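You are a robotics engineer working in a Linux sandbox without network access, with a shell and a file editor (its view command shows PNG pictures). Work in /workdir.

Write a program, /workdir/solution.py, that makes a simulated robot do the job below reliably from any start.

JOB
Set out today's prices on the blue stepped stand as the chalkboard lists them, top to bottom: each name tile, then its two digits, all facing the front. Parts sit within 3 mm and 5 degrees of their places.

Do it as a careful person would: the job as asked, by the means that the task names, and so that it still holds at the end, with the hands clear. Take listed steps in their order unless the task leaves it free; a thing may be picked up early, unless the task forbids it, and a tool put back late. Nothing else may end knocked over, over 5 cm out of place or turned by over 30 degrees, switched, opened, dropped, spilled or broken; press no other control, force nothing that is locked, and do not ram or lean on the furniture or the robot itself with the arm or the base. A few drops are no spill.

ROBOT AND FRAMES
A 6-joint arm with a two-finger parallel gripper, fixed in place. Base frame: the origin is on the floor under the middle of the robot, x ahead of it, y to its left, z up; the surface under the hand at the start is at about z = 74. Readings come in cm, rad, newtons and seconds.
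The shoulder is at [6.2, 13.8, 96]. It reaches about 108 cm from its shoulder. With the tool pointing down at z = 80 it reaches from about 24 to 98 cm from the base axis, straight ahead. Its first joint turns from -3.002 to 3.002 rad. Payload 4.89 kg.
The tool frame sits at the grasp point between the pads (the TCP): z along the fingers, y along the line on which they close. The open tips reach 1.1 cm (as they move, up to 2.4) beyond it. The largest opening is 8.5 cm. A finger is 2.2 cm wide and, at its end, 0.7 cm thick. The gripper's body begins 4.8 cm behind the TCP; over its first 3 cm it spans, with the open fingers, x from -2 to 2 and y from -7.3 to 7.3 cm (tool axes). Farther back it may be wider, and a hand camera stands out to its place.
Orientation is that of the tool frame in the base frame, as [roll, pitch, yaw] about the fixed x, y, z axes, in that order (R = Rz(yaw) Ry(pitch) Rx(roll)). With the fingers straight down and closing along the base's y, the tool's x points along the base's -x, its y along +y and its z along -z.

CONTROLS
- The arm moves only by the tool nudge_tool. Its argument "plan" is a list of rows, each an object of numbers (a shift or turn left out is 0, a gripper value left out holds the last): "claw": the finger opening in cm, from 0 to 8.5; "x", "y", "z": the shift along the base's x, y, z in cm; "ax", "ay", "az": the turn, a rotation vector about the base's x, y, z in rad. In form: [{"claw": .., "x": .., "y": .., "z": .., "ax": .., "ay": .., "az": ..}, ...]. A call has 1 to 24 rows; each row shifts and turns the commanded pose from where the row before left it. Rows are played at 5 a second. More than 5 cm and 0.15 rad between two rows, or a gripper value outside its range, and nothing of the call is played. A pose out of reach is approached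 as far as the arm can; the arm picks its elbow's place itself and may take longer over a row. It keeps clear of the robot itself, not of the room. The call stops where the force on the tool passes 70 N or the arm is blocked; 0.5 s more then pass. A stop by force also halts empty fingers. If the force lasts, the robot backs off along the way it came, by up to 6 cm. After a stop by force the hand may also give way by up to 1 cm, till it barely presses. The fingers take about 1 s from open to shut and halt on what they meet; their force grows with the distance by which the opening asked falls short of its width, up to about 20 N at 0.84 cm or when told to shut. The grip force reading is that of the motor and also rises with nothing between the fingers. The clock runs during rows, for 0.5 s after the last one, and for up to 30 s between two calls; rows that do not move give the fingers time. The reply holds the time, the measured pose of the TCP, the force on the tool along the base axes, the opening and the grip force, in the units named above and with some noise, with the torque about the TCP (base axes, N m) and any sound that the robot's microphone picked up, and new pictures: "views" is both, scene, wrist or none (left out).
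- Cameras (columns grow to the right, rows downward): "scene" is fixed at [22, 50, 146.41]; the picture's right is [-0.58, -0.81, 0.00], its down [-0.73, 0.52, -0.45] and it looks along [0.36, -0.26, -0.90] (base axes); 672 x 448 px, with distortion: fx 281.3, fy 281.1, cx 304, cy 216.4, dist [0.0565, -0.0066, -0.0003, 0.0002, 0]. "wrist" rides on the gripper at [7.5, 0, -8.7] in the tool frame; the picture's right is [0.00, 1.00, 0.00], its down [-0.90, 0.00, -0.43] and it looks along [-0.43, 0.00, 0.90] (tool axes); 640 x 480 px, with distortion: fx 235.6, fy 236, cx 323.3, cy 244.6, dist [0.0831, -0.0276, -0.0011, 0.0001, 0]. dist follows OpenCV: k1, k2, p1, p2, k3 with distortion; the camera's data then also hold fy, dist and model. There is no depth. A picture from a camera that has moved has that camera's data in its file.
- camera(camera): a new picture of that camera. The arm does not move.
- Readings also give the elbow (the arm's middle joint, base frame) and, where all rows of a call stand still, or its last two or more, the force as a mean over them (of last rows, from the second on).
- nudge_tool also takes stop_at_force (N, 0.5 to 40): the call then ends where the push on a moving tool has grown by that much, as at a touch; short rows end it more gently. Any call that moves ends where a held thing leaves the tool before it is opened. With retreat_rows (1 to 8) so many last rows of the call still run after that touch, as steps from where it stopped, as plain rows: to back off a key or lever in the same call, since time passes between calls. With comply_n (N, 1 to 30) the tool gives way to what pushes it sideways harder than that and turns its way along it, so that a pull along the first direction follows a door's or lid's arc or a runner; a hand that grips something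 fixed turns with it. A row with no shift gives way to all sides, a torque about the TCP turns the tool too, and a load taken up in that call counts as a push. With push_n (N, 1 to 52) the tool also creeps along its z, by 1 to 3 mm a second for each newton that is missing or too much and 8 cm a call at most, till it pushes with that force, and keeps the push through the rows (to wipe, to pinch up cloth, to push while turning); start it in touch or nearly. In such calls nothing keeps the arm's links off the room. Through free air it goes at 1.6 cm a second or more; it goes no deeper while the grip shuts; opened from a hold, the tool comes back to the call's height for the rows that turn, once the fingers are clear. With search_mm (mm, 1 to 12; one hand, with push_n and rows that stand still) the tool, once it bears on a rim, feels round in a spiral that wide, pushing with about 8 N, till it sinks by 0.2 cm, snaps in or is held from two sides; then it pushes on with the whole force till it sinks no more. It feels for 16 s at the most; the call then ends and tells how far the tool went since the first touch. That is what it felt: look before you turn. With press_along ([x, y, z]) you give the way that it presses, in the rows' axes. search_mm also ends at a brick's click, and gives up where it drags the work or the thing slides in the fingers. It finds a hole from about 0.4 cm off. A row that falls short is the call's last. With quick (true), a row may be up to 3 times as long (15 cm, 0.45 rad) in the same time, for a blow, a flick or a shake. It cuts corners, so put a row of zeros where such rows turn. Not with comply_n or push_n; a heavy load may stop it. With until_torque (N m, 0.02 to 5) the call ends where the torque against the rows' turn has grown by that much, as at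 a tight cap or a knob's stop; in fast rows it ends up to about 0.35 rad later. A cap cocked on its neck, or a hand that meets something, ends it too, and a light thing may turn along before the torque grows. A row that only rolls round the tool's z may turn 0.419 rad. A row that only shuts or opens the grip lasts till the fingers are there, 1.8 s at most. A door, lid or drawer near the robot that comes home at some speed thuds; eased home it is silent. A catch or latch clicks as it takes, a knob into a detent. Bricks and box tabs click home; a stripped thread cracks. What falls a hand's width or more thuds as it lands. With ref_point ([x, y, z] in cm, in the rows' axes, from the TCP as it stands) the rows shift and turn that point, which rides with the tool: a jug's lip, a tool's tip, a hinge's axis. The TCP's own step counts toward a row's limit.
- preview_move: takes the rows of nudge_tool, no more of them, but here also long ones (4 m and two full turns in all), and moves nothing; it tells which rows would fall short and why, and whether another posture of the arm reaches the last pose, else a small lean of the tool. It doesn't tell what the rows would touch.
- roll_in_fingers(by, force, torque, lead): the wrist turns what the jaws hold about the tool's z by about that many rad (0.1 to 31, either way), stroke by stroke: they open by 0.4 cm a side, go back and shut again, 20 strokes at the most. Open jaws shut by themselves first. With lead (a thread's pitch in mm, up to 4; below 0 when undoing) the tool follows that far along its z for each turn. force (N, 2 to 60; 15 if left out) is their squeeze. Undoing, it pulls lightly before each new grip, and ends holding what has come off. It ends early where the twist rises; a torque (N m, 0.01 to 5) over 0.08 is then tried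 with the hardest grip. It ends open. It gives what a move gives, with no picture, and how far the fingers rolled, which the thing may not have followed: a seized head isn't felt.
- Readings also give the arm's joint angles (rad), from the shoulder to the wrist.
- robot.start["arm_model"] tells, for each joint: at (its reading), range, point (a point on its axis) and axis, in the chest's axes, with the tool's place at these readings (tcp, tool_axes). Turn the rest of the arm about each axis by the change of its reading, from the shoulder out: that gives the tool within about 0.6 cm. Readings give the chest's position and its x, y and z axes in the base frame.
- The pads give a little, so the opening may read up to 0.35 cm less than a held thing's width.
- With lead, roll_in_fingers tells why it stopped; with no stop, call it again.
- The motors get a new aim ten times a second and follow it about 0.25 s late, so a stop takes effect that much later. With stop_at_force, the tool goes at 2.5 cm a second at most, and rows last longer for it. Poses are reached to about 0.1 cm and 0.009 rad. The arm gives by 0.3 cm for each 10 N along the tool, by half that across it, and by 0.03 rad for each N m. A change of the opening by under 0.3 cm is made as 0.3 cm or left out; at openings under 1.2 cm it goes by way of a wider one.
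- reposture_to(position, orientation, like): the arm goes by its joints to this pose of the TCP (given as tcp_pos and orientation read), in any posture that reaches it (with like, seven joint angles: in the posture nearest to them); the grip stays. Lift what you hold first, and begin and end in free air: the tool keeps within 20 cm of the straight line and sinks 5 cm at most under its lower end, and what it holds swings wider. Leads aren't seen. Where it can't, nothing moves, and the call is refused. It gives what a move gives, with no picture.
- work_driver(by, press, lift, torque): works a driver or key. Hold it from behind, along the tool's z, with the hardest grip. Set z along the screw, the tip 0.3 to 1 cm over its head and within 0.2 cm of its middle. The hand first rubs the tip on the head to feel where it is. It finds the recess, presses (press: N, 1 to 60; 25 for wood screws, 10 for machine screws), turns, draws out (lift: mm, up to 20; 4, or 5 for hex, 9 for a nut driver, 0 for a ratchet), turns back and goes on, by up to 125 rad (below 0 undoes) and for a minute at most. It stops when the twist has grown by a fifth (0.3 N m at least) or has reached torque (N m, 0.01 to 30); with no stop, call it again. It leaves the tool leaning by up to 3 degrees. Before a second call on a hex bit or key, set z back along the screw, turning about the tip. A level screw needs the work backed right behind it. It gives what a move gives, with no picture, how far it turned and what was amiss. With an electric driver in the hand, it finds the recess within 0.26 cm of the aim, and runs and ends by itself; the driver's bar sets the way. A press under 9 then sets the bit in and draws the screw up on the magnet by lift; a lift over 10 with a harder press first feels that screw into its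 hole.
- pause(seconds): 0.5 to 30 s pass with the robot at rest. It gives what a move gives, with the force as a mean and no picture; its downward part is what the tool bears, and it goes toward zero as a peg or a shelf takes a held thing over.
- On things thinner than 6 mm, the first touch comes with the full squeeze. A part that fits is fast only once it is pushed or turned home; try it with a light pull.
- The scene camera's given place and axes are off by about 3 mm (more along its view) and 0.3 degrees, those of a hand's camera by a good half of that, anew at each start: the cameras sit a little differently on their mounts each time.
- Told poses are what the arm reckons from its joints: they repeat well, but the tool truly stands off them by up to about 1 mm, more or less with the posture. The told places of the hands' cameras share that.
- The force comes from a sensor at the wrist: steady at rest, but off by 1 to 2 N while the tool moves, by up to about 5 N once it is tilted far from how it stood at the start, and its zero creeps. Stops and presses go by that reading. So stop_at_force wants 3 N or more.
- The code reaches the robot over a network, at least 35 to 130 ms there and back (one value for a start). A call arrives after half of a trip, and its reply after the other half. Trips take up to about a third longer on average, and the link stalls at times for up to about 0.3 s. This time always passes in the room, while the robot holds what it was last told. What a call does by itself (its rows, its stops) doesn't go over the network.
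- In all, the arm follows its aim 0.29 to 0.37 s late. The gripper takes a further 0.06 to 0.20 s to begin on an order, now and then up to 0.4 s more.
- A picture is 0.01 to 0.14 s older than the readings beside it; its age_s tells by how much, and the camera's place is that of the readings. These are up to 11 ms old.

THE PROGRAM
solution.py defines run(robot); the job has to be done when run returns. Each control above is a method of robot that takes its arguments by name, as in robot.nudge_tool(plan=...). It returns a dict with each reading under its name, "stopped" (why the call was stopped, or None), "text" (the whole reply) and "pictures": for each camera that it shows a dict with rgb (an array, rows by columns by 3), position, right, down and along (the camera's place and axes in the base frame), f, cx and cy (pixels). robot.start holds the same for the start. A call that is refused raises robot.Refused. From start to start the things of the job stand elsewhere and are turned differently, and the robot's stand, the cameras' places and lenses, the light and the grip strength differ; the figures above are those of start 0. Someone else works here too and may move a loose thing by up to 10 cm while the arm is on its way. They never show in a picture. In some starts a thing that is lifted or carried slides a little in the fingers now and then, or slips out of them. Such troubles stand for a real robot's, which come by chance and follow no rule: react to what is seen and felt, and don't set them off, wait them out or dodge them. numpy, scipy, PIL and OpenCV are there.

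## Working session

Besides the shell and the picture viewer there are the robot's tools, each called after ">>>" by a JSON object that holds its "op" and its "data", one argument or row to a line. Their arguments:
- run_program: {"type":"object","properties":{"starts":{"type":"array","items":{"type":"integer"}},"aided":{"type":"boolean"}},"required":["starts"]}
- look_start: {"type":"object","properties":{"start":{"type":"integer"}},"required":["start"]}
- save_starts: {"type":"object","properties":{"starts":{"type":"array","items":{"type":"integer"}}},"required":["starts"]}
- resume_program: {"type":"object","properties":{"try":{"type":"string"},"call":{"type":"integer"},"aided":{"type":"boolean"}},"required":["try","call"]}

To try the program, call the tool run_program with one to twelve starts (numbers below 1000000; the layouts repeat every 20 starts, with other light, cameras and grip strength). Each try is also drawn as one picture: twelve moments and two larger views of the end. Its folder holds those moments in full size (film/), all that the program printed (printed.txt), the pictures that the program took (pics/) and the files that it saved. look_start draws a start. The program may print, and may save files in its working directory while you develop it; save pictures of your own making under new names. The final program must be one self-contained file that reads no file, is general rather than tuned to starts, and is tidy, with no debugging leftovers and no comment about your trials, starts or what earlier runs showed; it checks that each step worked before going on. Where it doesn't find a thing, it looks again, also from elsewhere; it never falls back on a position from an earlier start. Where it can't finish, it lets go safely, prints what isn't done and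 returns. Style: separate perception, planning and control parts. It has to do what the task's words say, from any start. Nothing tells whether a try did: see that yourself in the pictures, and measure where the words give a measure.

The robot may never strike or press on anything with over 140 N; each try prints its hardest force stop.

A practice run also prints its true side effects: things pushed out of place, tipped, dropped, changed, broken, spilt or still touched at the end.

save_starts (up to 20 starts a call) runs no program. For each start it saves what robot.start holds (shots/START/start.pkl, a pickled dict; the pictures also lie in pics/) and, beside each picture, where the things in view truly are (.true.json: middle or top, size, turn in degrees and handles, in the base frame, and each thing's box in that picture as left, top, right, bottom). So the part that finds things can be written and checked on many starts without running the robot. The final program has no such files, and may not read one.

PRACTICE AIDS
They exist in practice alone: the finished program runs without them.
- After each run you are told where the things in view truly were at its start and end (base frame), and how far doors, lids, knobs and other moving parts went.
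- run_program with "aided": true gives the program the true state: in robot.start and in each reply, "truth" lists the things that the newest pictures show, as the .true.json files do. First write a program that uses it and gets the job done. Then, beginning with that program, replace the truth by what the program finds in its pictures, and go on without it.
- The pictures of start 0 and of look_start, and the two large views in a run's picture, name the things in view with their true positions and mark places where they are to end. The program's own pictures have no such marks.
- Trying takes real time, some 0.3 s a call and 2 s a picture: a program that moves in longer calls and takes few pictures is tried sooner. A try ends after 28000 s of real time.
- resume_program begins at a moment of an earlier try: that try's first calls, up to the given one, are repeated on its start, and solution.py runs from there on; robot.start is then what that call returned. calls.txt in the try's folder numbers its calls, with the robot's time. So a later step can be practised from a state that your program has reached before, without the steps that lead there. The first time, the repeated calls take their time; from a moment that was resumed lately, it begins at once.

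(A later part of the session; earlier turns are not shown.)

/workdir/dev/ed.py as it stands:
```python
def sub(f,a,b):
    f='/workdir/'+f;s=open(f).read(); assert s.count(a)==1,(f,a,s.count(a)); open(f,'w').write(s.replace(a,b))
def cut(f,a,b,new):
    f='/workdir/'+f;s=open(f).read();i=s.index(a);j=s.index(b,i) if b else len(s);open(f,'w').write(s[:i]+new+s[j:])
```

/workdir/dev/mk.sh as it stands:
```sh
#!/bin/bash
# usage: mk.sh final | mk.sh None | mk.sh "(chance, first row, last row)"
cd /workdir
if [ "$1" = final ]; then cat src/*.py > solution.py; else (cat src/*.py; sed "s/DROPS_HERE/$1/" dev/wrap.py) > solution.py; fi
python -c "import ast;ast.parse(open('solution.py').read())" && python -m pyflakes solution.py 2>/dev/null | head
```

```bash
cd /workdir && cat src/60_arm.py src/65_plan.py src/70_ctl.py
```

```text
# =============================================================================================
# Planning: reach
# =============================================================================================

FINGERS_DOWN = np.diag([-1.0, 1.0, -1.0])
LINK_RADIUS = 4.8


def hand_rotation(heading, tilt=0.0, lean=0.0):
    """Fingers down, camera looking toward `heading`; `tilt` raises its gaze, `lean` rolls it."""
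    return Rotation.from_euler("ZYX", [heading, -tilt, lean]).as_matrix() @ FINGERS_DOWN


def hand_angles(pose):
    heading, pitch, lean = Rotation.from_matrix(pose[:3, :3] @ FINGERS_DOWN).as_euler("ZYX")
    return np.array([heading, -pitch, lean])


def view_pose(target, heading, elevation, distance, lift=np.radians(17)):
    """Tool pose whose camera sees `target` from this side, `lift` clear of the fingers' side."""
    gaze = turn("z", heading) @ (np.cos(elevation), 0, -np.sin(elevation))
    rotation = hand_rotation(heading, np.pi / 2 - elevation + lift - CAMERA_PITCH)
    return make_pose(np.asarray(target) - distance * gaze - rotation @ CAMERA_IN_TOOL, rotation)


class Kinematics:
    """The arm's joints, to tell which poses it reaches in its present kind of posture."""

    def __init__(self, start):
        model = start["arm_model"]
        chest = make_pose(start["chest position"], np.array(start["chest axes"]).T)
        ranges = np.array(model["range"])
        live = ranges[:, 1] > ranges[:, 0]
        self.low, self.high = ranges[live].T
        self.rest = np.array(model["at"])[live]
        self.points = carry(chest, np.array(model["point"])[live])
        self.axes = unit(np.array(model["axis"])[live] @ chest[:3, :3].T)
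        self.rest_tool = tool_pose(start)
        self.base = self.points[0, :2]

    def bearing(self, position):
        """The first joint's angle, about, with the tool over this place."""
        def angle(place):
            way = place[:2] - self.base
            return np.arctan2(way[1], way[0]) - np.arcsin(13.0 / max(np.linalg.norm(way), 14.0))
        return self.rest[0] + angle(np.asarray(position)) - angle(self.rest_tool[:3, 3])

    def angles(self, pose):
        """hand_angles, with the heading counted so that the last joint stays in its range."""
        angles = hand_angles(pose)
        bearing = self.bearing(pose[:3, 3])
        angles[0] = bearing + wrap(angles[0] - bearing)
        return angles

    def forward(self, joints):
        moved, points, axes = np.eye(4), [], []
        turns = Rotation.from_rotvec(self.axes * (joints - self.rest)[:, None]).as_matrix()
        for point, axis, rotation in zip(self.points, self.axes, turns):
            points.append(carry(moved, point))
            axes.append(moved[:3, :3] @ axis)
            moved = moved @ make_pose(point - rotation @ point, rotation)
        return moved @ self.rest_tool, np.array(points), np.array(axes)

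    def solve(self, pose):
        """Joint angles for a pose, or None."""
        joints = self.rest.copy()
        joints[0] = self.bearing(pose[:3, 3])
        joints[-1] = joints[0] - self.angles(pose)[0]
        for _ in range(40):
            tool, points, axes = self.forward(joints)
            error = np.r_[(pose[:3, 3] - tool[:3, 3]) / 40,
                          Rotation.from_matrix(pose[:3, :3] @ tool[:3, :3].T).as_rotvec()]
            if np.abs(error).max() < 5e-4:
                return joints
            jacobian = np.c_[np.cross(axes, tool[:3, 3] - points) / 40, axes].T
            step = np.linalg.solve(jacobian.T @ jacobian + 1e-4 * np.eye(6), jacobian.T @ error)
            joints = np.clip(joints + step * min(1.0, 0.4 / np.abs(step).max()),
                             self.low, self.high)
        return None

    def links(self, pose):
        """Boxes round the forearm and wrist with the tool at a pose; None if that is out of reach."""
        joints = self.solve(pose)
        if joints is None or abs(np.sin(joints[4])) < 0.3:
            return None
        if np.minimum(joints - self.low, self.high - joints).min() < 0.1:
            return None
        tool, points, axes = self.forward(joints)
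        corner = points[4] + axes[4] * ((points[5] - points[4]) @ axes[4])
        ends = np.array([points[2], points[3], points[4], corner, carry(tool, (0, 0, -19.0))])
        ways = np.diff(ends, axis=0)
        along, across = unit(ways), axes[[2, 4, 3, 4]]
        across = unit(across - along * (across * along).sum(1, keepdims=True))
        return Boxes(make_pose(ends[:-1] + ways / 2,
                               np.stack([along, across, np.cross(along, across)], -1)),
                     np.linalg.norm(ways, axis=1)[:, None] * (0.5, 0, 0) + LINK_RADIUS)

    def between(self, first, last, stride=4.6, swing=0.13):
        """Poses from just after `first` up to `last`, evenly spaced."""
        start, end = self.angles(first), self.angles(last)
        count = int(max(1, np.ceil(apart(first, last) / stride),
                        np.ceil(np.abs(end - start).sum() / swing)))
        return [make_pose(first[:3, 3] + share * (last[:3, 3] - first[:3, 3]),
                          hand_rotation(*(start + share * (end - start))))
                for share in np.arange(1, count + 1) / count]



# =============================================================================================
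# Planning: routes, viewpoints and grips
# =============================================================================================

HOVER = 6.0                 # the hand looks at a tile from this far before it takes it
OVER = 3.8                  # a held tile is looked at this far over where it is to go
ROUTE_ROOM, GRIP_ROOM = 2.0, 0.15
MOST_TILT, MOST_TILT_AT_GOAL = np.radians([56, 25])
RELEASE = 0.8               # how far the fingers open to let go
TOP_GRIP = 3.3              # height of the TCP over the middle of a tile that is held to be set
NEAREST_TO_BASE = 22.0

# The ways a tile can rest on the table, and how many regrips each is from standing upright.
RESTS = [np.eye(3), turn("y", np.pi / 2), turn("y", -np.pi / 2),
         turn("x", np.pi / 2), turn("x", -np.pi / 2), turn("x", np.pi)]
REGRIPS = {"digit": (0, 1, 1, 1, 1, 2), "name": (0, 1, 1, 2, 2, 2)}


def body_boxes():
    return Boxes.spanning([((-2.0, -4.0, -10.0), (2.0, 4.0, -4.8)),
                           ((-1.3, -6.8, -10.0), (1.3, 6.8, -5.6)),
                           ((-3.8, -3.8, -15.0), (3.8, 3.8, -7.8)),
                           ((3.8, -1.9, -12.8), (10.0, 1.9, -8.0)),
                           ((-6.2, -3.0, -12.8), (-3.8, 3.0, -7.8))])


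def hand_boxes(opening, shut=None):
    """The hand in the tool frame, with the room that its fingers sweep down to `shut`."""
    shut = opening if shut is None else shut
    inner, outer, tip = shut / 2, opening / 2, tip_reach(shut)
    pieces = ((1.1, 0.8, tip - 3.8, tip), (1.9, 1.6, -4.8, tip - 3.8), (1.3, 3.2, -7.0, tip - 4.6))
    return body_boxes() + Boxes.spanning(
        [((-wide, side * inner, back), (wide, side * (outer + thick), front))
         for wide, thick, back, front in pieces for side in (-1, 1)])


def tilt_of(poses):
    return np.arccos(np.clip(-poses[..., 2, 2], -1, 1))


def resting_pose(tile, rest, spot=(0, 0), yaw=0.0):
    return make_pose((*spot[:2], TABLE_Z + np.abs(rest[2]) @ tile.half), turn("z", yaw) @ rest)


def sample_grips(half, axis):
    """Tool poses in a tile's frame that close along one of its axes, and how well each holds."""
    first, second = np.delete(np.eye(3), axis, 0)
    angles = np.radians(np.arange(0, 360, 7.5))[:, None]
    ways = np.tile(np.cos(angles) * first + np.sin(angles) * second, (2, 1))
    closing = np.repeat([1, -1], len(angles))[:, None] * np.eye(3)[axis]
    rotations = np.stack([np.cross(closing, ways), closing, ways], -1)[:, None]
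    shares = np.linspace(-0.9, 0.9, 13)
    tips = grid(shares, shares, [0]) @ [first, second, first] * half
    grips = make_pose(tips - ways[:, None] * tip_reach(2 * half[axis]), rotations)

    pad = grid(np.linspace(-0.9, 0.9, 5), [0], -np.arange(0.15, 3.7, 0.35))
    points = tips[:, None] + pad @ rotations.swapaxes(2, 3)
    touch = (np.abs(points) < half - 0.1).all(-1)
    area = touch.mean(-1) * 2.2 * 3.75
    lever = np.linalg.norm((points * touch[..., None]).sum(2), axis=2) / touch.sum(2).clip(1)
    firm = area > 0.9
    return grips[firm], (np.minimum(area, 3.0) / 3 - 0.06 * half[0] * lever)[firm]


@dataclass
class Move:
    """How to take a tile, and where to stand it."""
    grip: np.ndarray        # the tool's pose in the tile's frame
    width: float
    opening: float
    spot: np.ndarray = None     # a pose on the table; None where the tile goes right to its goal

    def target(self, tile, world):
        return world.goal(tile) if self.spot is None else self.spot


class Planner:
    def __init__(self, kinematics, world):
        self.kinematics, self.world = kinematics, world
        self.random = np.random.default_rng(0)

    def reaches(self, *poses):
        """Whether the arm gets to all these poses with its links clear of things."""
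        things = self.world.boxes()
        for pose in poses:
            wrist = carry(pose, (0, 0, -24.0))
            if np.linalg.norm(wrist[:2] - self.kinematics.base) < NEAREST_TO_BASE:
                return False
            links = self.kinematics.links(pose)
            if links is None or links.gaps(things).min() < 0.5:
                return False
        return True

    def lifted(self, pose, z):
        """The pose at height z at least, drawn toward the robot as far as the reach demands."""
        pose = raised(pose, max(z - pose[2, 3], 0))
        inward = unit(self.kinematics.base - pose[:2, 3])
        for _ in range(8):
            if self.kinematics.links(pose) is not None:
                break
            pose[:2, 3] += 2.0 * inward
        return pose

    def ways_up_the_steps(self, start, goal):
        """Routes that come up to a slot from the stand's front, so not over tiles already set."""
        here, there = carry(np.linalg.inv(self.world.stand), [start[:3, 3], goal[:3, 3]])
        side = np.clip(here[0], STAND_LEFT - 8, STAND_RIGHT + 6)
        for z in start[2, 3] + np.array([0.0, 2.0]):
            beside, before = (make_pose((*carry(self.world.stand, (x, y, 0))[:2], z), pose[:3, :3])
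                              for x, y, pose in ((side, 0.0, start), (there[0], -7.0, goal)))
            for first in ([], [beside]):
                yield [self.lifted(start, z), *first, before, raised(goal, 1.5), goal]

    def ways_over(self, start, goal):
        """Routes that go straight, or ever higher over what lies between."""
        yield [goal]
        for z in max(start[2, 3], goal[2, 3]) + np.array([0.0, 2.0, 5.0, 9.0, 14.0, 20.0]):
            yield [self.lifted(start, z), self.lifted(goal, z), goal]
        yield [self.lifted(start, 100), self.kinematics.rest_tool, self.lifted(goal, 100), goal]

    def route(self, start, goal, shape, to_slot=False):
        """Waypoints that take this shape to the goal clear of things, or None."""
        things = self.world.boxes()
        for wanted in (ROUTE_ROOM, 0.5):
            for waypoints in chain(self.ways_up_the_steps(start, goal) if to_slot else (),
                                   self.ways_over(start, goal)):
                poses = np.array([start] + [pose for ends in zip([start] + waypoints, waypoints)
                                            for pose in self.kinematics.between(*ends, stride=1.5)])
                room = shape.room(poses, things)
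                gone = np.linalg.norm(poses[:, None, :3, 3] - poses[[0, -1], :3, 3], axis=2)
                needed = (room[[0, -1]] + 0.15 * (gone - 3).clip(0)).min(1).clip(None, wanted)
                if (room > needed - 0.1).all() and self.reaches(*poses[:0:-3]):
                    return waypoints
        return None

    def vantage(self, target, heading, elevation, distance, shape):
        """A free tool pose from which the camera sees a target about as wished, or None."""
        changes = grid(np.arange(-0.9, 0.91, 0.15), np.arange(-0.3, 0.76, 0.15), (0, 4, 8))
        things = self.world.boxes()
        for swing, rise, back in changes[np.argsort(np.abs(changes) @ (1, 1.2, 0.06))]:
            pose = view_pose(target, heading + swing, min(elevation + rise, 1.5), distance + back)
            eye = carry(pose, CAMERA_IN_TOOL)
            in_sight = things.first_hit(eye, unit(target - eye)[None])[0] > distance + back - 9
            if in_sight and shape.room(pose, things, 4.0)[0] > 3.5 and self.reaches(pose):
                return pose
        return None

    def can_take(self, tile, grip):
        tool = tile.pose @ grip
        return self.reaches(tool, shifted(tool, (0, 0, -HOVER)))

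    def can_set(self, tile, move):
        """Whether the hand has room to set the tile down as the move says, and to let go."""
        tool = move.target(tile, self.world) @ move.grip
        room = hand_boxes(move.width + RELEASE, move.width).room(tool, self.world.boxes(tile))[0]
        most_tilt = MOST_TILT_AT_GOAL if move.spot is None else MOST_TILT + 0.1
        return room > -0.05 and tilt_of(tool) < most_tilt and self.reaches(tool, raised(tool, OVER))

    def next_move(self, tile):
        """The move to the goal if one grip does it, else a move toward standing upright, or None."""
        return self.direct_move(tile) or self.regrip_move(tile)

    def direct_move(self, tile):
        if not tile.up_known or tile.pose[2, 2] < np.cos(MOST_TILT):
            return None
        things = self.world.boxes(tile)
        for along in np.array([0, 0.2, -0.2, 0.4, -0.4]) * tile.half[0]:
            for opening, side in ((3.4, 1), (3.4, -1), (2.4, 1), (2.4, -1)):
                move = Move(make_pose((along, 0, TOP_GRIP), np.diag([side, -side, -1.0])),
                            TILE_THICK, opening)
                room = hand_boxes(opening, TILE_THICK).room(tile.pose @ move.grip, things)[0]
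                if room > GRIP_ROOM and self.can_take(tile, move.grip) and self.can_set(tile, move):
                    return move
        return None

    def grips(self, tile):
        """Sets of grips that have room where the tile is: poses, merits, width and opening."""
        things = self.world.things(tile).near(tile.pose[:3, 3], 25.0)
        for axis in np.flatnonzero(2 * tile.half < FULL_OPEN - 1.5):
            width = 2 * tile.half[axis]
            grips, merits = sample_grips(tile.half, axis)
            tools = tile.pose @ grips
            fits = tilt_of(tools) < MOST_TILT
            fits[fits] = hand_boxes(width + 1.8, width).room(tools[fits], TABLE_BOXES) > GRIP_ROOM
            fits[fits] = body_boxes().room(grips[fits], tile.box(np.eye(4))) > 0.4
            grips, tools, merits = grips[fits], tools[fits], merits[fits]
            for play in (1.8, 0.9):
                room = hand_boxes(width + play, width).room(tools, things, 0.8)
                total = merits + room + 0.3 * play - 0.5 * tilt_of(tools) ** 2
                yield grips[room > GRIP_ROOM], total[room > GRIP_ROOM], width, width + play

    def ranked_rests(self, tile, grip_sets, haste):
        """Moves and the rests in which they can stand the tile, the best first."""
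        options = []
        for grips, merits, width, opening in grip_sets:
            for rest, regrips in zip(RESTS, REGRIPS[tile.kind]):
                tools = resting_pose(tile, rest) @ grips
                fits = ((tilt_of(tools) < MOST_TILT)
                        & (hand_boxes(opening, width).room(tools, TABLE_BOXES) > GRIP_ROOM))
                scores = (merits - 0.5 * tilt_of(tools) ** 2 - haste * regrips
                          + self.random.normal(0, 0.03, len(grips)))
                options += [(score, Move(grip, width, opening), rest)
                            for score, grip in zip(scores[fits], grips[fits])]
        return [option[1:] for option in sorted(options, key=lambda option: -option[0])]

    def regrip_move(self, tile):
        """Where the tile is hemmed in, a sure grip counts most; where it lies free, progress."""
        haste = 1.0 + max(tile.box().gaps(self.world.things(tile))[0], 0)
        tried = set()
        for move, rest in self.ranked_rests(tile, self.grips(tile), haste):
            key = (move.grip[:3, :3].tobytes(), rest.tobytes())
            if key not in tried and self.can_take(tile, move.grip):
                move.spot = self.free_spot(tile, move, rest, tile.pose @ move.grip)
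                if move.spot is not None:
                    return move
            tried.add(key)
        return None

    def parking_spot(self, tile, move, tool):
        """Where to stand a tile that is already in the hand, or None."""
        held = (move.grip[None], np.zeros(1), move.width, move.width + RELEASE)
        spots = (self.free_spot(tile, move, rest, tool) for _, rest in self.ranked_rests(tile, [held], 3.0))
        return next((spot for spot in spots if spot is not None), None)

    def free_spot(self, tile, move, rest, tool):
        """A pose on the bare table before the stand, in a given rest, for a tile held so; or None."""
        places = carry(self.world.stand, grid(np.arange(-14, 27, 5), (-11, -14, -17), [0]))
        spots = np.array([resting_pose(tile, rest, place, yaw)
                          for place in places for yaw in ALL_ROUND[::4]])
        tools = spots @ move.grip
        things = self.world.things(tile)
        around = tile.box(np.eye(4)).room(spots, things, 10.0)
        swing = Rotation.from_matrix(tools[:, :3, :3] @ tool[:3, :3].T).magnitude()
        # The next grip is easiest where it closes along the line from the robot to the tile.
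        closing = 1 if abs(rest[2, 1]) < 0.5 else 0 if tile.kind == "digit" else 2
        radial = (spots[:, :2, closing] * unit(spots[:, :2, 3])).sum(1)
        scores = (0.3 * around + np.abs(radial) + 0.3 * radial - 0.3 * swing
                  + self.random.normal(0, 0.1, len(spots))
                  - 0.03 * np.linalg.norm(tools[:, :3, 3] - tool[:3, 3], axis=1))
        fits = (around > 4.0) & (hand_boxes(move.opening).room(tools, things) > ROUTE_ROOM)
        for index in [index for index in np.argsort(-scores) if fits[index]][:60]:
            tool = tools[index]
            if self.reaches(tool, raised(tool, OVER), shifted(tool, (0, 0, -HOVER))):
                return spots[index]
        return None


# =============================================================================================
# Control: the arm
# =============================================================================================

class Arm:
    """Moves the tool, and keeps track of the pose last commanded and of what it carries."""

    def __init__(self, robot, planner):
        self.robot, self.planner = robot, planner
        self.reply = robot.start
        self.aim = tool_pose(robot.start)
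        self.mount = np.zeros(6)
        self.load = Boxes()

    @property
    def pose(self):
        return tool_pose(self.reply)

    @property
    def opening(self):
        return self.reply["width"]

    def shape(self, opening=None):
        return hand_boxes(max(self.opening, opening or 0), min(self.opening, opening or 9)) + self.load

    def play(self, rows, **options):
        self.reply = self.robot.nudge_tool(plan=rows, **options)
        if self.reply["stopped"] or apart(self.aim, self.pose) > 0.8:
            self.aim = self.pose
            return False
        return True

    def follow(self, waypoints, opening=None, stride=4.6, **options):
        """Go straight through the waypoints. False where the move ended early."""
        poses = [self.aim]
        for waypoint in waypoints:
            poses += self.planner.kinematics.between(poses[-1], waypoint, stride)
        for first in range(0, len(poses) - 1, 24):
            piece = poses[first:first + 25]
            rows = []
            for before, after in zip(piece, piece[1:]):
                spin = Rotation.from_matrix(after[:3, :3] @ before[:3, :3].T).as_rotvec()
                values = np.r_[after[:3, 3] - before[:3, 3], spin]
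                rows.append(dict(zip(("x", "y", "z", "ax", "ay", "az"), values.tolist())))
            if opening is not None:
                rows[0]["claw"] = float(opening)
            self.aim = piece[-1]
            if not self.play(rows, **options):
                return False
        return True

    def go(self, pose, opening=None, to_slot=False):
        """Go to a pose by a route that is clear of things."""
        route = self.planner.route(self.aim, pose, self.shape(opening), to_slot)
        return route is not None and self.follow(route, opening)

    def home_in(self, pose, point=(0, 0, 0)):
        """Go to a pose close by, and make up for how far a point of the tool ends beside its aim."""
        moved = self.follow([pose], stride=1.2)
        for _ in range(3):
            x, y, _ = carry(pose, point) - carry(self.pose, point)
            if not moved or np.hypot(x, y) < 0.045:
                break
            moved = self.play([{"x": 0.6 * x, "y": 0.6 * y}])
        return moved

    def feel_for_slot(self):
        self.play([{"z": 0.0}] * 4, push_n=6, search_mm=3, press_along=[0, 0, -1])
        self.aim = self.pose

    def set_fingers(self, opening):
        self.play([{"claw": float(opening)}])

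    def holds(self, width):
        return abs(self.opening - (width - 0.1)) < 0.4

    def shoot(self):
        self.play([{"z": 0.0}], views="wrist")

    def view(self, between_fingers=False):
        """The last wrist picture. Of what lies between the fingers, they hide nothing."""
        parts = hand_parts(self.opening)[:1 if between_fingers else None]
        return View(self.reply["pictures"]["wrist"], [carry(self.pose, part) for part in parts],
                    self.mount)

    def look(self):
        self.shoot()
        return self.view()

    def look_at(self, target, wishes):
        """Views of a target, one for each (heading, elevation, distance) that can be had."""
        views = []
        for wish in wishes:
            pose = self.planner.vantage(target, *wish, self.shape(FULL_OPEN))
            if pose is not None and self.go(pose, None if len(self.load.poses) else FULL_OPEN):
                views.append(self.look())
        return views

    def scene_view(self):
        return View(self.robot.camera(camera="scene")["pictures"]["scene"])
```

```bash
cd /workdir && cat src/20_views.py src/40_tiles.py
```

```text
# =============================================================================================
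# Perception: pictures, pose search and edge fitting
# =============================================================================================

class View:
    """A picture and its camera. `mount` corrects the told place of a hand camera."""

    def __init__(self, picture, hidden_by=(), mount=None):
        self.image = np.asarray(picture["rgb"], np.float32)
        axes = np.array([picture["right"], picture["down"], picture["along"]], float).T
        self.told = make_pose(picture["position"], Rotation.from_matrix(axes).as_matrix())
        self.focal = np.array([picture["f"], picture.get("fy", picture["f"])], float)
        self.centre = np.array([picture["cx"], picture["cy"]], float)
        self.dist = np.array(picture.get("dist", np.zeros(5)), float)
        self.set_mount(np.zeros(6) if mount is None else mount)
        self.free = np.ones(self.image.shape[:2], np.float32)
        for corners in hidden_by:
            self.hide(corners, margin=2)

    def set_mount(self, mount):
        self.pose = perturbed(self.told, mount)
        self.eye = self.pose[:3, 3]

    def project(self, points):
        local = (np.asarray(points, float) - self.eye) @ self.pose[:3, :3]
        ideal = local[..., :2] / np.maximum(local[..., 2:], 1e-3)
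        x, y = ideal[..., 0], ideal[..., 1]
        k1, k2, p1, p2, k3 = self.dist
        r2 = np.minimum(x * x + y * y, 3.0)
        gain = 1 + r2 * (k1 + r2 * (k2 + r2 * k3))
        x, y = np.clip(x, -9, 9), np.clip(y, -9, 9)
        bent = np.stack([x * gain + 2 * p1 * x * y + p2 * (r2 + 2 * x * x),
                         y * gain + 2 * p2 * x * y + p1 * (r2 + 2 * y * y)], -1)
        return bent * self.focal + self.centre

    def rays(self, pixels):
        matrix = np.array([[self.focal[0], 0, self.centre[0]],
                           [0, self.focal[1], self.centre[1]], [0, 0, 1]])
        ideal = cv2.undistortPoints(np.asarray(pixels, float).reshape(-1, 1, 2), matrix, self.dist)
        return np.c_[ideal[:, 0], np.ones(len(ideal))] @ self.pose[:3, :3].T

    def on_level(self, pixels, z):
        rays = self.rays(pixels)
        return self.eye + rays * (z - self.eye[2]) / np.minimum(rays[:, 2:], -1e-3)

    def pixel_grid(self, step):
        rows, columns = (np.arange((step - 1) / 2, size, step) for size in self.free.shape)
        return np.stack(np.meshgrid(columns, rows), -1)

    def outline(self, points):
        return cv2.convexHull(np.round(self.project(points)).astype(np.int32))

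    def hide(self, corners, margin=1):
        """Mark what lies behind this convex body as unseen."""
        hull = self.outline(corners)
        cv2.fillConvexPoly(self.free, hull, 0)
        cv2.polylines(self.free, [hull], True, 0, 2 * margin + 1)

    def sample(self, points, layer=None):
        return sample_pixels(self.image if layer is None else layer, self.project(points))

    def sees(self, points):
        return self.sample(points, self.free) > 0.99

    def in_sight(self, points, boxes):
        return boxes.first_hit(self.eye, points - self.eye) > 1


def sample_pixels(layer, pixels, blend=cv2.INTER_LINEAR):
    shape = pixels.shape[:-1]
    count = pixels.size // 2
    table = np.resize(pixels.astype(np.float32), (count // 256 + 1, 256, 2))
    values = cv2.remap(layer, table, None, blend).reshape((-1,) + layer.shape[2:])
    return values[:count].reshape(shape + layer.shape[2:])


def plane_points(pose, xs, zs, y=0.0):
    """Points of an upright plane of a thing, laid out as a picture read from the front."""
    x, z = np.meshgrid(xs, zs)
    return carry(pose, np.stack([x, np.full_like(x, y), z], -1))


def level_points(xs, ys, z):
    x, y = np.meshgrid(xs, ys)
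    return np.stack([x, y, np.full_like(x, z)], -1)


def ramp(values, low, high):
    return np.clip((values - low) / (high - low), 0, 1).astype(np.float32)


ALL_ROUND = np.radians(np.arange(-180, 180, 5))
WORK_MIDDLE, WORK_REACH = (65.0, 5.0), 70.0


def search_pose(views, layers, template, z, middle, reach, yaws, cell):
    """Best upright pose at height z for a template, a list of (points, weights).

    Each view's layer is laid on the levels of the template's points, so that trying all places
    at one yaw is a sum of shifted maps. Returns the score and the pose.
    """
    points = np.vstack([group for group, _ in template])
    weights = np.concatenate([np.full(len(group), weight / len(group))
                              for group, weight in template])
    border = int(np.linalg.norm(points[:, :2], axis=1).max() / cell) + 2
    count = 2 * int(reach / cell) + 1
    offsets = (np.arange(count + 2 * border) - border - count // 2) * cell
    levels, level_of = np.unique(np.round(points[:, 2], 1), return_inverse=True)
    maps = []
    for level in levels:
        plane = level_points(middle[0] + offsets, middle[1] + offsets, z + level)
        total = sum(view.sample(plane, layer * view.free) for view, layer in zip(views, layers))
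        seen = sum(view.sample(plane, view.free) for view in views)
        maps.append(total / np.maximum(seen, 1.0))
    best = (-np.inf, None)
    for yaw in yaws:
        cells = np.round(points @ turn("z", yaw).T / cell).astype(int)[:, :2] + border
        score = np.zeros((count, count), np.float32)
        for (i, j), level, weight in zip(cells, level_of, weights):
            score += np.float32(weight) * maps[level][j:j + count, i:i + count]
        row, column = np.unravel_index(score.argmax(), score.shape)
        if score[row, column] > best[0]:
            best = (float(score[row, column]), upright(middle[0] + offsets[border + column],
                                                       middle[1] + offsets[border + row], z, yaw))
    return best


def rectangle_marks(centre, first, second, half_sizes, spacing, keep=0.85):
    """Points on a rectangle's sides, with the sides' directions and outward normals."""
    marks = []
    for along, across, (half, off) in ((first, second, half_sizes),
                                       (second, first, half_sizes[::-1])):
        steps = np.linspace(-keep, keep, max(3, int(2 * half / spacing))) * half
        for side in (-1, 1):
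            marks += [(centre + t * along + side * off * across, along, side * across)
                      for t in steps]
    return np.array(marks)


PROFILE_STEP, EDGE_NOISE = 0.25, 1.0
MOUNT_SLACK = [0.2] * 3 + [0.004] * 3


def edge_profiles(view, marks, span):
    """The picture across each mark, from inside to outside, `span` pixels either way."""
    pixels = view.project(marks[:, 0])
    along = unit(view.project(marks[:, 0] + 0.05 * marks[:, 1]) - pixels)
    normals = np.c_[-along[:, 1], along[:, 0]]
    outward = view.project(marks[:, 0] + 0.05 * marks[:, 2]) - pixels
    normals *= np.where((normals * outward).sum(1) < 0, -1, 1)[:, None]
    offsets = np.arange(-span, span + 0.01, PROFILE_STEP)
    lines = pixels[:, None] + offsets[None, :, None] * normals[:, None]
    profiles = sum(sample_pixels(view.image, lines + shift * along[:, None], cv2.INTER_CUBIC)
                   for shift in (-1, 0, 1)) / 3
    return profiles, sample_pixels(view.free, lines) > 0.99, offsets, pixels, normals


def find_edges(view, marks, span, respond, least):
    """For each mark, the place near it where `respond` peaks. Returns found, pixels, normals."""
    profiles, seen, offsets, pixels, normals = edge_profiles(view, marks, span + 2.5)
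    response = respond(profiles)
    clear = maximum_filter(~seen, size=(1, int(3 / PROFILE_STEP))) == 0
    peaks = (response >= np.roll(response, 1, 1)) & (response > np.roll(response, -1, 1))
    usable = peaks & clear & (np.abs(offsets) <= span) & (response > least)
    ranked = np.where(usable, np.sqrt(np.abs(response)) * np.exp(-0.5 * (offsets / span) ** 2), 0)
    rows, at = np.arange(len(marks)), ranked.argmax(1).clip(1, len(offsets) - 2)
    before, peak, after = (response[rows, at + k] for k in (-1, 0, 1))
    fine = 0.5 * (before - after) / np.minimum(before - 2 * peak + after, -1e-9)
    found = np.where(clear[:, len(offsets) // 2], ranked.max(1) > 0, -1)
    return found, pixels + (offsets[at] + fine.clip(-1, 1) * PROFILE_STEP)[:, None] * normals, normals


def slope(profiles, order=1):
    return gaussian_filter1d(profiles, 0.7 / PROFILE_STEP, axis=1, order=order,
                             mode="nearest") / PROFILE_STEP ** order


def carry_marks(pose, marks):
    return np.stack([carry(pose, marks[:, 0]), marks[:, 1] @ pose[:3, :3].T,
                     marks[:, 2] @ pose[:3, :3].T], 1)


@dataclass
class Fit:
    pose: np.ndarray
    matched: int            # marks that lie on an edge
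    seen: int               # marks in sight
    mount: np.ndarray = None
    fill: float = 1.0       # how well the paint inside the outline agrees, from -1 to 1

    @property
    def share(self):
        return self.matched / max(self.seen, 1)

    @property
    def good(self):
        return self.matched >= 12 and self.fill > 0 and self.share > 0.6 - 0.25 * self.fill


def fit_pose(views, pose, marks_for, respond, least, spans, slack, mount=None):
    """Move a pose till its marks lie on the pictures' edges.

    marks_for(view, pose) gives the marks in the thing's frame. `slack` says how far the pose
    may move along and about each of its axes. With `mount`, the hand camera's mounting is
    fitted too.
    """
    slack = np.r_[slack, [] if mount is None else MOUNT_SLACK]
    loose = np.flatnonzero(slack)
    change = np.r_[np.zeros(6), [] if mount is None else mount]

    def placed(values):
        change[loose] = values * slack[loose]
        if mount is not None:
            for view in views:
                view.set_mount(change[6:])
        return perturbed(pose, change[:6])

    def misses(values):
        now = placed(values)
        return np.concatenate([((view.project(carry(now, marks[:, 0])) - pixels) * normals).sum(1)
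                               for view, marks, (_, pixels, normals) in zip(views, sets, edges)])

    values = change[loose] / slack[loose]
    for span in spans:
        now = placed(values)
        sets = [marks_for(view, now) for view in views]
        edges = [find_edges(view, carry_marks(now, marks), span, respond, least)
                 for view, marks in zip(views, sets)]
        found = np.concatenate([edge[0] for edge in edges])
        errors = misses(values)
        slopes = np.array([misses(values + 0.01 * way) - errors for way in np.eye(len(loose))]).T * 100
        step = np.zeros(len(loose))
        for scale in span * np.array([0.8, 0.5, 0.3, 0.2, 0.2, 0.2]):
            trust = (found == 1) / (1 + ((errors + slopes @ step) / scale) ** 2) ** 2
            weighted = slopes.T * trust / EDGE_NOISE ** 2
            step = -np.linalg.solve(weighted @ slopes + np.eye(len(loose)), weighted @ errors + values)
        values = values + step
    matched = (found == 1) & (np.abs(misses(values)) < 0.8)
    return Fit(placed(values), int(matched.sum()), int((found >= 0).sum()),
               None if mount is None else change[6:].copy())


# =============================================================================================
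# Perception: tiles
# =============================================================================================

COLOUR_BINS = (90, 20, 20)
BOX_CORNERS = box_corners((-1, -1, -1), (1, 1, 1))
BOX_EDGES = np.array([(i, i | bit) for i in range(8) for bit in (1, 2, 4) if not i & bit])
EDGE_ALONG = np.diff(BOX_CORNERS[BOX_EDGES], axis=1)[:, 0] / 2
EDGE_SIDES = BOX_CORNERS[BOX_EDGES].mean(1)
EDGE_ROUNDING, EDGE_WAYS = 0.16, 8
DISC = cv2.getStructuringElement(cv2.MORPH_ELLIPSE, (5, 5))


def colour_bins(colours):
    """The bins of hue, saturation and log brightness that a table of colours falls in."""
    hsv = cv2.cvtColor(np.clip(colours, 0, 255).astype(np.float32) / 255, cv2.COLOR_RGB2HSV)
    hsv[..., 0] /= 360
    hsv[..., 2] = 1 + np.log(hsv[..., 2].clip(0.05)) / 3
    return tuple(np.moveaxis((hsv.clip(0, 0.999) * COLOUR_BINS).astype(int), -1, 0))


def colour_shares(colours):
    counts = np.zeros(COLOUR_BINS)
    np.add.at(counts, colour_bins(colours[None]), 1 / len(colours))
    return gaussian_filter(counts, 0.6, mode=("wrap", "nearest", "nearest"))


def backdrop_colours(views, world):
    """How often each colour is seen on and around the table, tiles aside."""
    tiles = world.tile_boxes().grown(0.4)
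    colours = []
    for view in views:
        pixels = view.pixel_grid(4).reshape(-1, 2)
        near = np.linalg.norm(view.on_level(pixels, TABLE_Z) - world.stand[:3, 3], axis=1) < 45
        pixels = pixels[near & np.isinf(tiles.first_hit(view.eye, view.rays(pixels)))]
        colours.append(sample_pixels(view.image, pixels[sample_pixels(view.free, pixels) > 0.99]))
    return colour_shares(np.vstack(colours))


def paint_colours(views, tile, world):
    """How often each colour is to be expected on a tile, in any shade and glare."""
    blank = grid(np.linspace(-0.85, 0.85, 9), [-1, 0, 1], [0.85, 1])
    points = carry(tile.pose, blank[(blank[:, 1] == 0) == (blank[:, 2] == 1)] * tile.half)
    solid = world.boxes(tile) + tile.box().grown(-0.02)
    seen = np.vstack([view.sample(points[view.sees(points) & view.in_sight(points, solid)])
                      for view in views])
    random, count = np.random.default_rng(0), 60000
    light = (seen[random.integers(len(seen), size=count)] / 255) ** 2.2
    light *= np.exp(random.normal(0.1, 0.7, (count, 1)) + random.normal(0, 0.08, (count, 3)))
    light += np.exp(random.normal(-4.5, 1.7, (count, 1))).clip(0, 0.4) * np.exp(random.normal(0, 0.06, (count, 3)))
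    return colour_shares(255 * light ** (1 / 2.2) + random.normal(0, 2, (count, 3)))


def paint_evidence(view, tile, world):
    """For each pixel, from -1 (something else) to 1 (this tile's paint)."""
    rivals = [other.paint for other in world.tiles
              if other is not tile and "name" in (tile.kind, other.kind)]
    odds = tile.paint / (world.backdrop + 0.7 * np.max(rivals, 0) + 4e-6)
    table = np.clip(np.log(odds + 1e-3) / 1.5, -1, 1).astype(np.float32)
    return table[colour_bins(cv2.GaussianBlur(view.image, (0, 0), 0.6))]


def paint_patches(view, tile, world):
    """paint_evidence without thin lines, and with the ink filled in."""
    solid = cv2.morphologyEx(paint_evidence(view, tile, world), cv2.MORPH_OPEN, DISC)
    return np.where(binary_fill_holes(solid > 0), np.maximum(solid, 0.3), solid)


def edge_support(view, where):
    """For each of EDGE_WAYS directions, a picture of how near an edge running that way is."""
    smooth = cv2.GaussianBlur(view.image, (0, 0), 0.8)
    slopes = np.stack([cv2.Sobel(smooth, cv2.CV_16S, *order) for order in ((1, 0), (0, 1))])
    on_edge = where & (cv2.Canny(*slopes, 18, 30, L2gradient=True) > 0)
    doubled = ((slopes[0] + 1j * slopes[1])[on_edge] ** 2).sum(1)
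    layers = []
    for way in np.arange(EDGE_WAYS) * np.pi / EDGE_WAYS:
        clear = np.ones(on_edge.shape, np.uint8)
        clear[on_edge] = np.abs(np.angle(-doubled * np.exp(-2j * way))) > 0.75
        distance = cv2.distanceTransform(clear, cv2.DIST_L2, 3)
        layers.append(1 / (1 + (distance / 1.6) ** 2))
    return np.array(layers)


class TileSearch:
    """Scores tile poses near a place by the paint inside their outlines and by their edges."""

    def __init__(self, views, tile, world, place, reach):
        self.views, self.half = views, tile.half
        self.paints, self.sums, self.edges = [], [], []
        solid = world.boxes(tile)
        alike = world.look_alikes(tile).grown(0.1)
        for view in views:
            distance = np.linalg.norm(place - view.eye)
            pixels = view.pixel_grid(2)
            rays = unit(view.rays(pixels))
            near = np.linalg.norm(np.cross(rays, place - view.eye), axis=1) < reach
            depth, twin = np.zeros((2, len(rays)))
            depth[near] = solid.first_hit(view.eye, rays[near]).clip(0, 1e3)
            twin[near] = alike.first_hit(view.eye, rays[near])
            on_table = view.eye[2] + rays[:, 2] * depth < TABLE_Z + 0.05
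            unclaimed, unhidden = (
                view.free * cv2.resize(values.reshape(pixels.shape[:2]).astype(np.float32),
                                       view.free.shape[::-1])
                for values in (twin > depth, on_table + ~on_table * ramp(depth - distance, -3, 1)))
            paint = paint_patches(view, tile, world)
            support = edge_support(view, cv2.dilate(paint, None) > -0.5) - 0.4
            paint *= np.where(paint > 0, unclaimed, unhidden)
            self.paints.append(cv2.GaussianBlur(paint, (0, 0), 1.0))
            self.edges.append(np.vstack(support * np.where(support > 0, view.free, unhidden)))
            self.sums.append(np.cumsum(self.paints[-1], 1) * (distance / view.focal[0]) ** 2)

    @staticmethod
    def enclosed(ends, running):
        """The sum of a layer inside each outline, from its running sums along the rows."""
        top, bottom = ends[..., 1].min((1, 2)), ends[..., 1].max((1, 2))
        rows = top[:, None] + (bottom - top)[:, None] * np.linspace(0.02, 0.98, 25, dtype="f")
        first, way = ends[:, :, :1], ends[:, :, 1:] - ends[:, :, :1]
        share = (rows[:, None] - first[..., 1]) / (way[..., 1] + 1e-4)
        columns = np.where(np.abs(share - 0.5) <= 0.5, first[..., 0] + share * way[..., 0], np.nan)
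        sides = np.nan_to_num([np.fmin.reduce(columns, 1), np.fmax.reduce(columns, 1)]) - 0.5
        values = sample_pixels(running, np.stack([sides.clip(0, running.shape[1] - 1),
                                                  np.stack([rows, rows])], -1))
        return (values[1] - values[0]).mean(1) * (bottom - top)

    def edge_ends(self, view, poses):
        corners = (BOX_CORNERS * (self.half - 0.04)) @ poses[:, :3, :3].transpose(0, 2, 1)
        return view.project(corners + poses[:, None, :3, 3]).astype(np.float32)[:, BOX_EDGES]

    def score(self, poses):
        total = -20 * (TABLE_Z - 0.15 - lowest_point(poses, self.half)).clip(0)
        for view, running, edges in zip(self.views, self.sums, self.edges):
            ends = self.edge_ends(view, poses)
            way = ends[:, :, 1] - ends[:, :, 0]
            points = ends[:, :, :1] + way[:, :, None] * np.linspace(0.15, 0.85, 6)[:, None]
            height = len(view.free)
            inside = (points[..., 1] > 0) & (points[..., 1] < height - 1)
            layer = np.round(np.arctan2(way[..., 1], way[..., 0]) / np.pi * EDGE_WAYS) % EDGE_WAYS
            points[..., 1] += height * layer[..., None]
            support = (sample_pixels(edges, points) * inside).mean(2)
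            eyes = np.einsum("nij,ni->nj", poses[:, :3, :3], view.eye - poses[:, :3, 3])
            facing = (eyes[:, None] * EDGE_SIDES - self.half > 0).sum(2)
            shown = np.choose(facing, (0, 1, 0.8)) * ramp(np.linalg.norm(way, axis=2), 3, 20)
            total += self.enclosed(ends, running) + 2.0 * (shown * support).sum(1)
        return total

    def fill(self, pose):
        """The mean paint evidence inside a pose's outline, from -1 to 1."""
        sums = np.zeros(2)
        for view, paint in zip(self.views, self.paints):
            ends = self.edge_ends(view, pose[None])
            sums += [self.enclosed(ends, np.cumsum(layer, 1))[0] for layer in (paint, np.abs(paint))]
        return sums[0] / max(sums[1], 1.0)

    def climb(self, seeds, spread, rounds=14, prefer=lambda poses: 0):
        """The best pose reached by ever smaller random steps from the best seeds."""
        random = np.random.default_rng(0)
        poses, scores = seeds, self.score(seeds) + prefer(seeds)
        for size in np.geomspace(1, 0.06, rounds):
            best = np.argsort(-scores)[:int(24 * size ** 0.6)]
            steps = random.normal(size=(len(best), 480 // len(best), 6)) * spread * size
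            steps *= random.random(steps.shape) < 0.7
            steps[:, 0] = 0
            tries = perturbed(np.repeat(poses[best], steps.shape[1], 0), steps.reshape(-1, 6))
            scores = (self.score(tries) + prefer(tries)).reshape(len(best), -1)
            poses = tries.reshape(len(best), -1, 4, 4)[np.arange(len(best)), scores.argmax(1)]
            scores = scores.max(1)
        return poses[scores.argmax()]


def tile_marks(view, pose, half, solid):
    """Marks on those edges of a tile that this view shows."""
    eye = carry(np.linalg.inv(pose), view.eye)
    marks = []
    for along, sides in zip(EDGE_ALONG, EDGE_SIDES):
        facing = ((eye * sides - half) / np.linalg.norm(eye))[sides != 0]
        middle = sides * (half - EDGE_ROUNDING)
        if facing.min() > 0.12:
            outward = unit(sides)
        elif facing.min() <= 0 < facing.max():
            outward = unit(np.cross(along, eye - middle))
            outward *= np.sign(outward @ sides)
        else:
            continue
        length = half @ along - 0.3
        marks += [(middle + EDGE_ROUNDING * outward + t * along, along, outward)
                  for t in np.linspace(-length, length, max(7, int(4 * length)))]
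    marks = np.array(marks).reshape(-1, 3, 3)
    return marks[view.in_sight(carry(pose, marks[:, 0]), solid)]


def colour_change(profiles):
    """How fast the colour changes, counted only where it leaves that of the inside."""
    inside = profiles[:, :4].mean(1, keepdims=True)
    behind = np.roll(profiles, int(1.75 / PROFILE_STEP), axis=1)
    likeness = 1 / (1 + (np.linalg.norm(behind - inside, axis=2) / 60) ** 2)
    change = np.linalg.norm(slope(profiles), axis=2)
    peaks = change >= maximum_filter(change, size=(1, 5))
    return change * np.where(maximum_filter(peaks * likeness, size=(1, 5)) > 0.4, 1, 0)


def fit_tile(views, tile, pose, world, slack):
    solid = world.boxes(tile).near(pose[:3, 3], 40.0).grown(-0.05)
    return fit_pose(views, pose, lambda view, now: tile_marks(view, now, tile.half, solid),
                    colour_change, 4.0, (2.5, 2, 1.5), slack)


def track_tile(views, tile, expected, world, wander):
    """Fit a tile that should be at a pose, but may have wandered along and about its axes."""
    wander = np.array(wander, float)
    corners = BOX_CORNERS * tile.half

    def prefer(poses):
        moves = (poses - expected)[:, :3] @ np.c_[corners, np.ones(8)].T
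        far = np.linalg.norm(moves, axis=1).mean(1)
        return 2.0 / (1 + (far / 0.2) ** 2) - 0.4 * far

    search = TileSearch(views, tile, world, expected[:3, 3], 9.0)
    random = np.random.default_rng(0)
    steps = random.normal(size=(1200, 6)) * wander * random.choice([0.1, 0.4, 1.0], (1200, 1))
    pose = search.climb(perturbed(expected, np.r_[np.zeros((1, 6)), steps]), 0.3 * wander, 10, prefer)
    fit = fit_tile(views, tile, pose, world, np.minimum(wander, [0.2] * 3 + [0.04] * 3))
    fit.fill = search.fill(fit.pose)
    return fit


def stray_places(view, tile, world):
    """Places where this view shows a patch of the tile's paint that no other tile explains."""
    paint = paint_patches(view, tile, world) * view.free
    alike = world.look_alikes(tile).grown(0.3)
    for pose, half in zip(alike.poses, alike.halves):
        corners = carry(pose, BOX_CORNERS * half)
        if ((corners - view.eye) @ view.pose[:3, 2]).min() > 3:
            cv2.fillConvexPoly(paint, view.outline(corners), 0)
    size = 0.45 * tile.half[0] ** 0.5 * view.focal[0] / (view.eye[2] - TABLE_Z)
    paint = paint.clip(0)
    blobs = cv2.GaussianBlur(paint, (0, 0), size) - cv2.GaussianBlur(paint, (0, 0), 5 * size)
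    rows, columns = np.nonzero((blobs > 0.3) & (blobs == maximum_filter(blobs, int(8 * size))))
    if not len(rows):
        return []
    rays = unit(view.rays(np.c_[columns, rows]))
    depths = world.boxes(tile).first_hit(view.eye, rays).clip(0, 1e3)
    places = view.eye + rays * (depths[:, None] - 1.5)
    around = cv2.GaussianBlur(paint, (0, 0), 2.5 * size) - cv2.GaussianBlur(paint, (0, 0), 8 * size)
    return [(float(blobs[row, column] + around[row, column]), place)
            for row, column, place in zip(rows, columns, places)
            if np.linalg.norm(place - tile.last_seen) < 40 and place[2] < TABLE_Z + 18]


def solve_tile(views, tile, world, place):
    """Fit a tile that lies in any way near a place. Which face is which is left open."""
    steps = np.arange(-7, 7.1, 0.5)
    cells = place + grid(steps, steps, steps)
    search = TileSearch(views, tile, world, place, 12.0)
    votes = np.array([view.sample(cells, paint) for view, paint in zip(views, search.paints)])
    votes = (votes.mean(0) + votes.min(0)).clip(0) * (cells[:, 2] > TABLE_Z)
    votes = gaussian_filter(votes.reshape((len(steps),) * 3), 1 + tile.half[0] / 2, mode="constant")
    middle = cells[votes.argmax()]

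    random = np.random.default_rng(0)
    resting = [turn("z", yaw) @ tipped for yaw in np.arange(0, np.pi, 0.1)
               for tipped in (np.eye(3), turn("x", np.pi / 2), turn("y", np.pi / 2))]
    rotations = np.r_[np.tile(resting, (12, 1, 1)), Rotation.random(3000, random).as_matrix()]
    seeds = make_pose(middle + random.normal(0, 0.5, (len(rotations), 3)), rotations)
    search = TileSearch(views, tile, world, middle, 9.0)
    pose = search.climb(seeds, np.array([0.7] * 3 + [0.25] * 3), 24)
    fit = fit_tile(views, tile, pose, world, [0.3] * 3 + [0.08] * 3)
    fit.fill = search.fill(fit.pose)
    return fit


def vertical_axis(pose):
    """Which of a pose's axes is upright; None where it leans."""
    axis = int(np.abs(pose[2, :3]).argmax())
    return axis if abs(pose[2, axis]) > np.cos(np.radians(4)) else None


def settled(pose, half):
    """A fitted pose, made level and set on the table where it is nearly so."""
    axis = vertical_axis(pose)
    if axis is None:
        return pose
    righting = Rotation.from_rotvec(np.cross(pose[:3, axis] * np.sign(pose[2, axis]), Z_AXIS))
    pose = make_pose(pose[:3, 3], righting.as_matrix() @ pose[:3, :3])
    gap = lowest_point(pose, half) - TABLE_Z
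    return raised(pose, -gap) if gap < 0.3 else pose


def resting_wander(pose):
    """How far a tile may have shifted from this pose, along and about its axes."""
    axis = vertical_axis(pose)
    if axis is None:
        return [0.15] * 3 + [0.03] * 3
    level = np.arange(3) != axis
    return np.r_[1.0 * level, 0.1 * ~level]


def gripped_wander(grip):
    """How far a tile may have slid in this grip, along and about its axes."""
    closing = np.abs(grip[:3, 1]) > 0.7
    return np.r_[np.where(closing, 0.05, 1.0), np.where(closing, 0.5, 0.005)]
```

```bash
cd /workdir/dev && python - <<'E'
from ed import *
sub('src/40_tiles.py',"distance = cv2.distanceTransform(clear, cv2.DIST_L2, 3)\n","distance = cv2.distanceTransform(clear, cv2.DIST_L2, 3).clip(0, 99)\n")
E
cd /workdir && dev/mk.sh None; ls runs | tail -5
```

```text
008_start6
009_start0
010_start18
010_start4
010_start6
```

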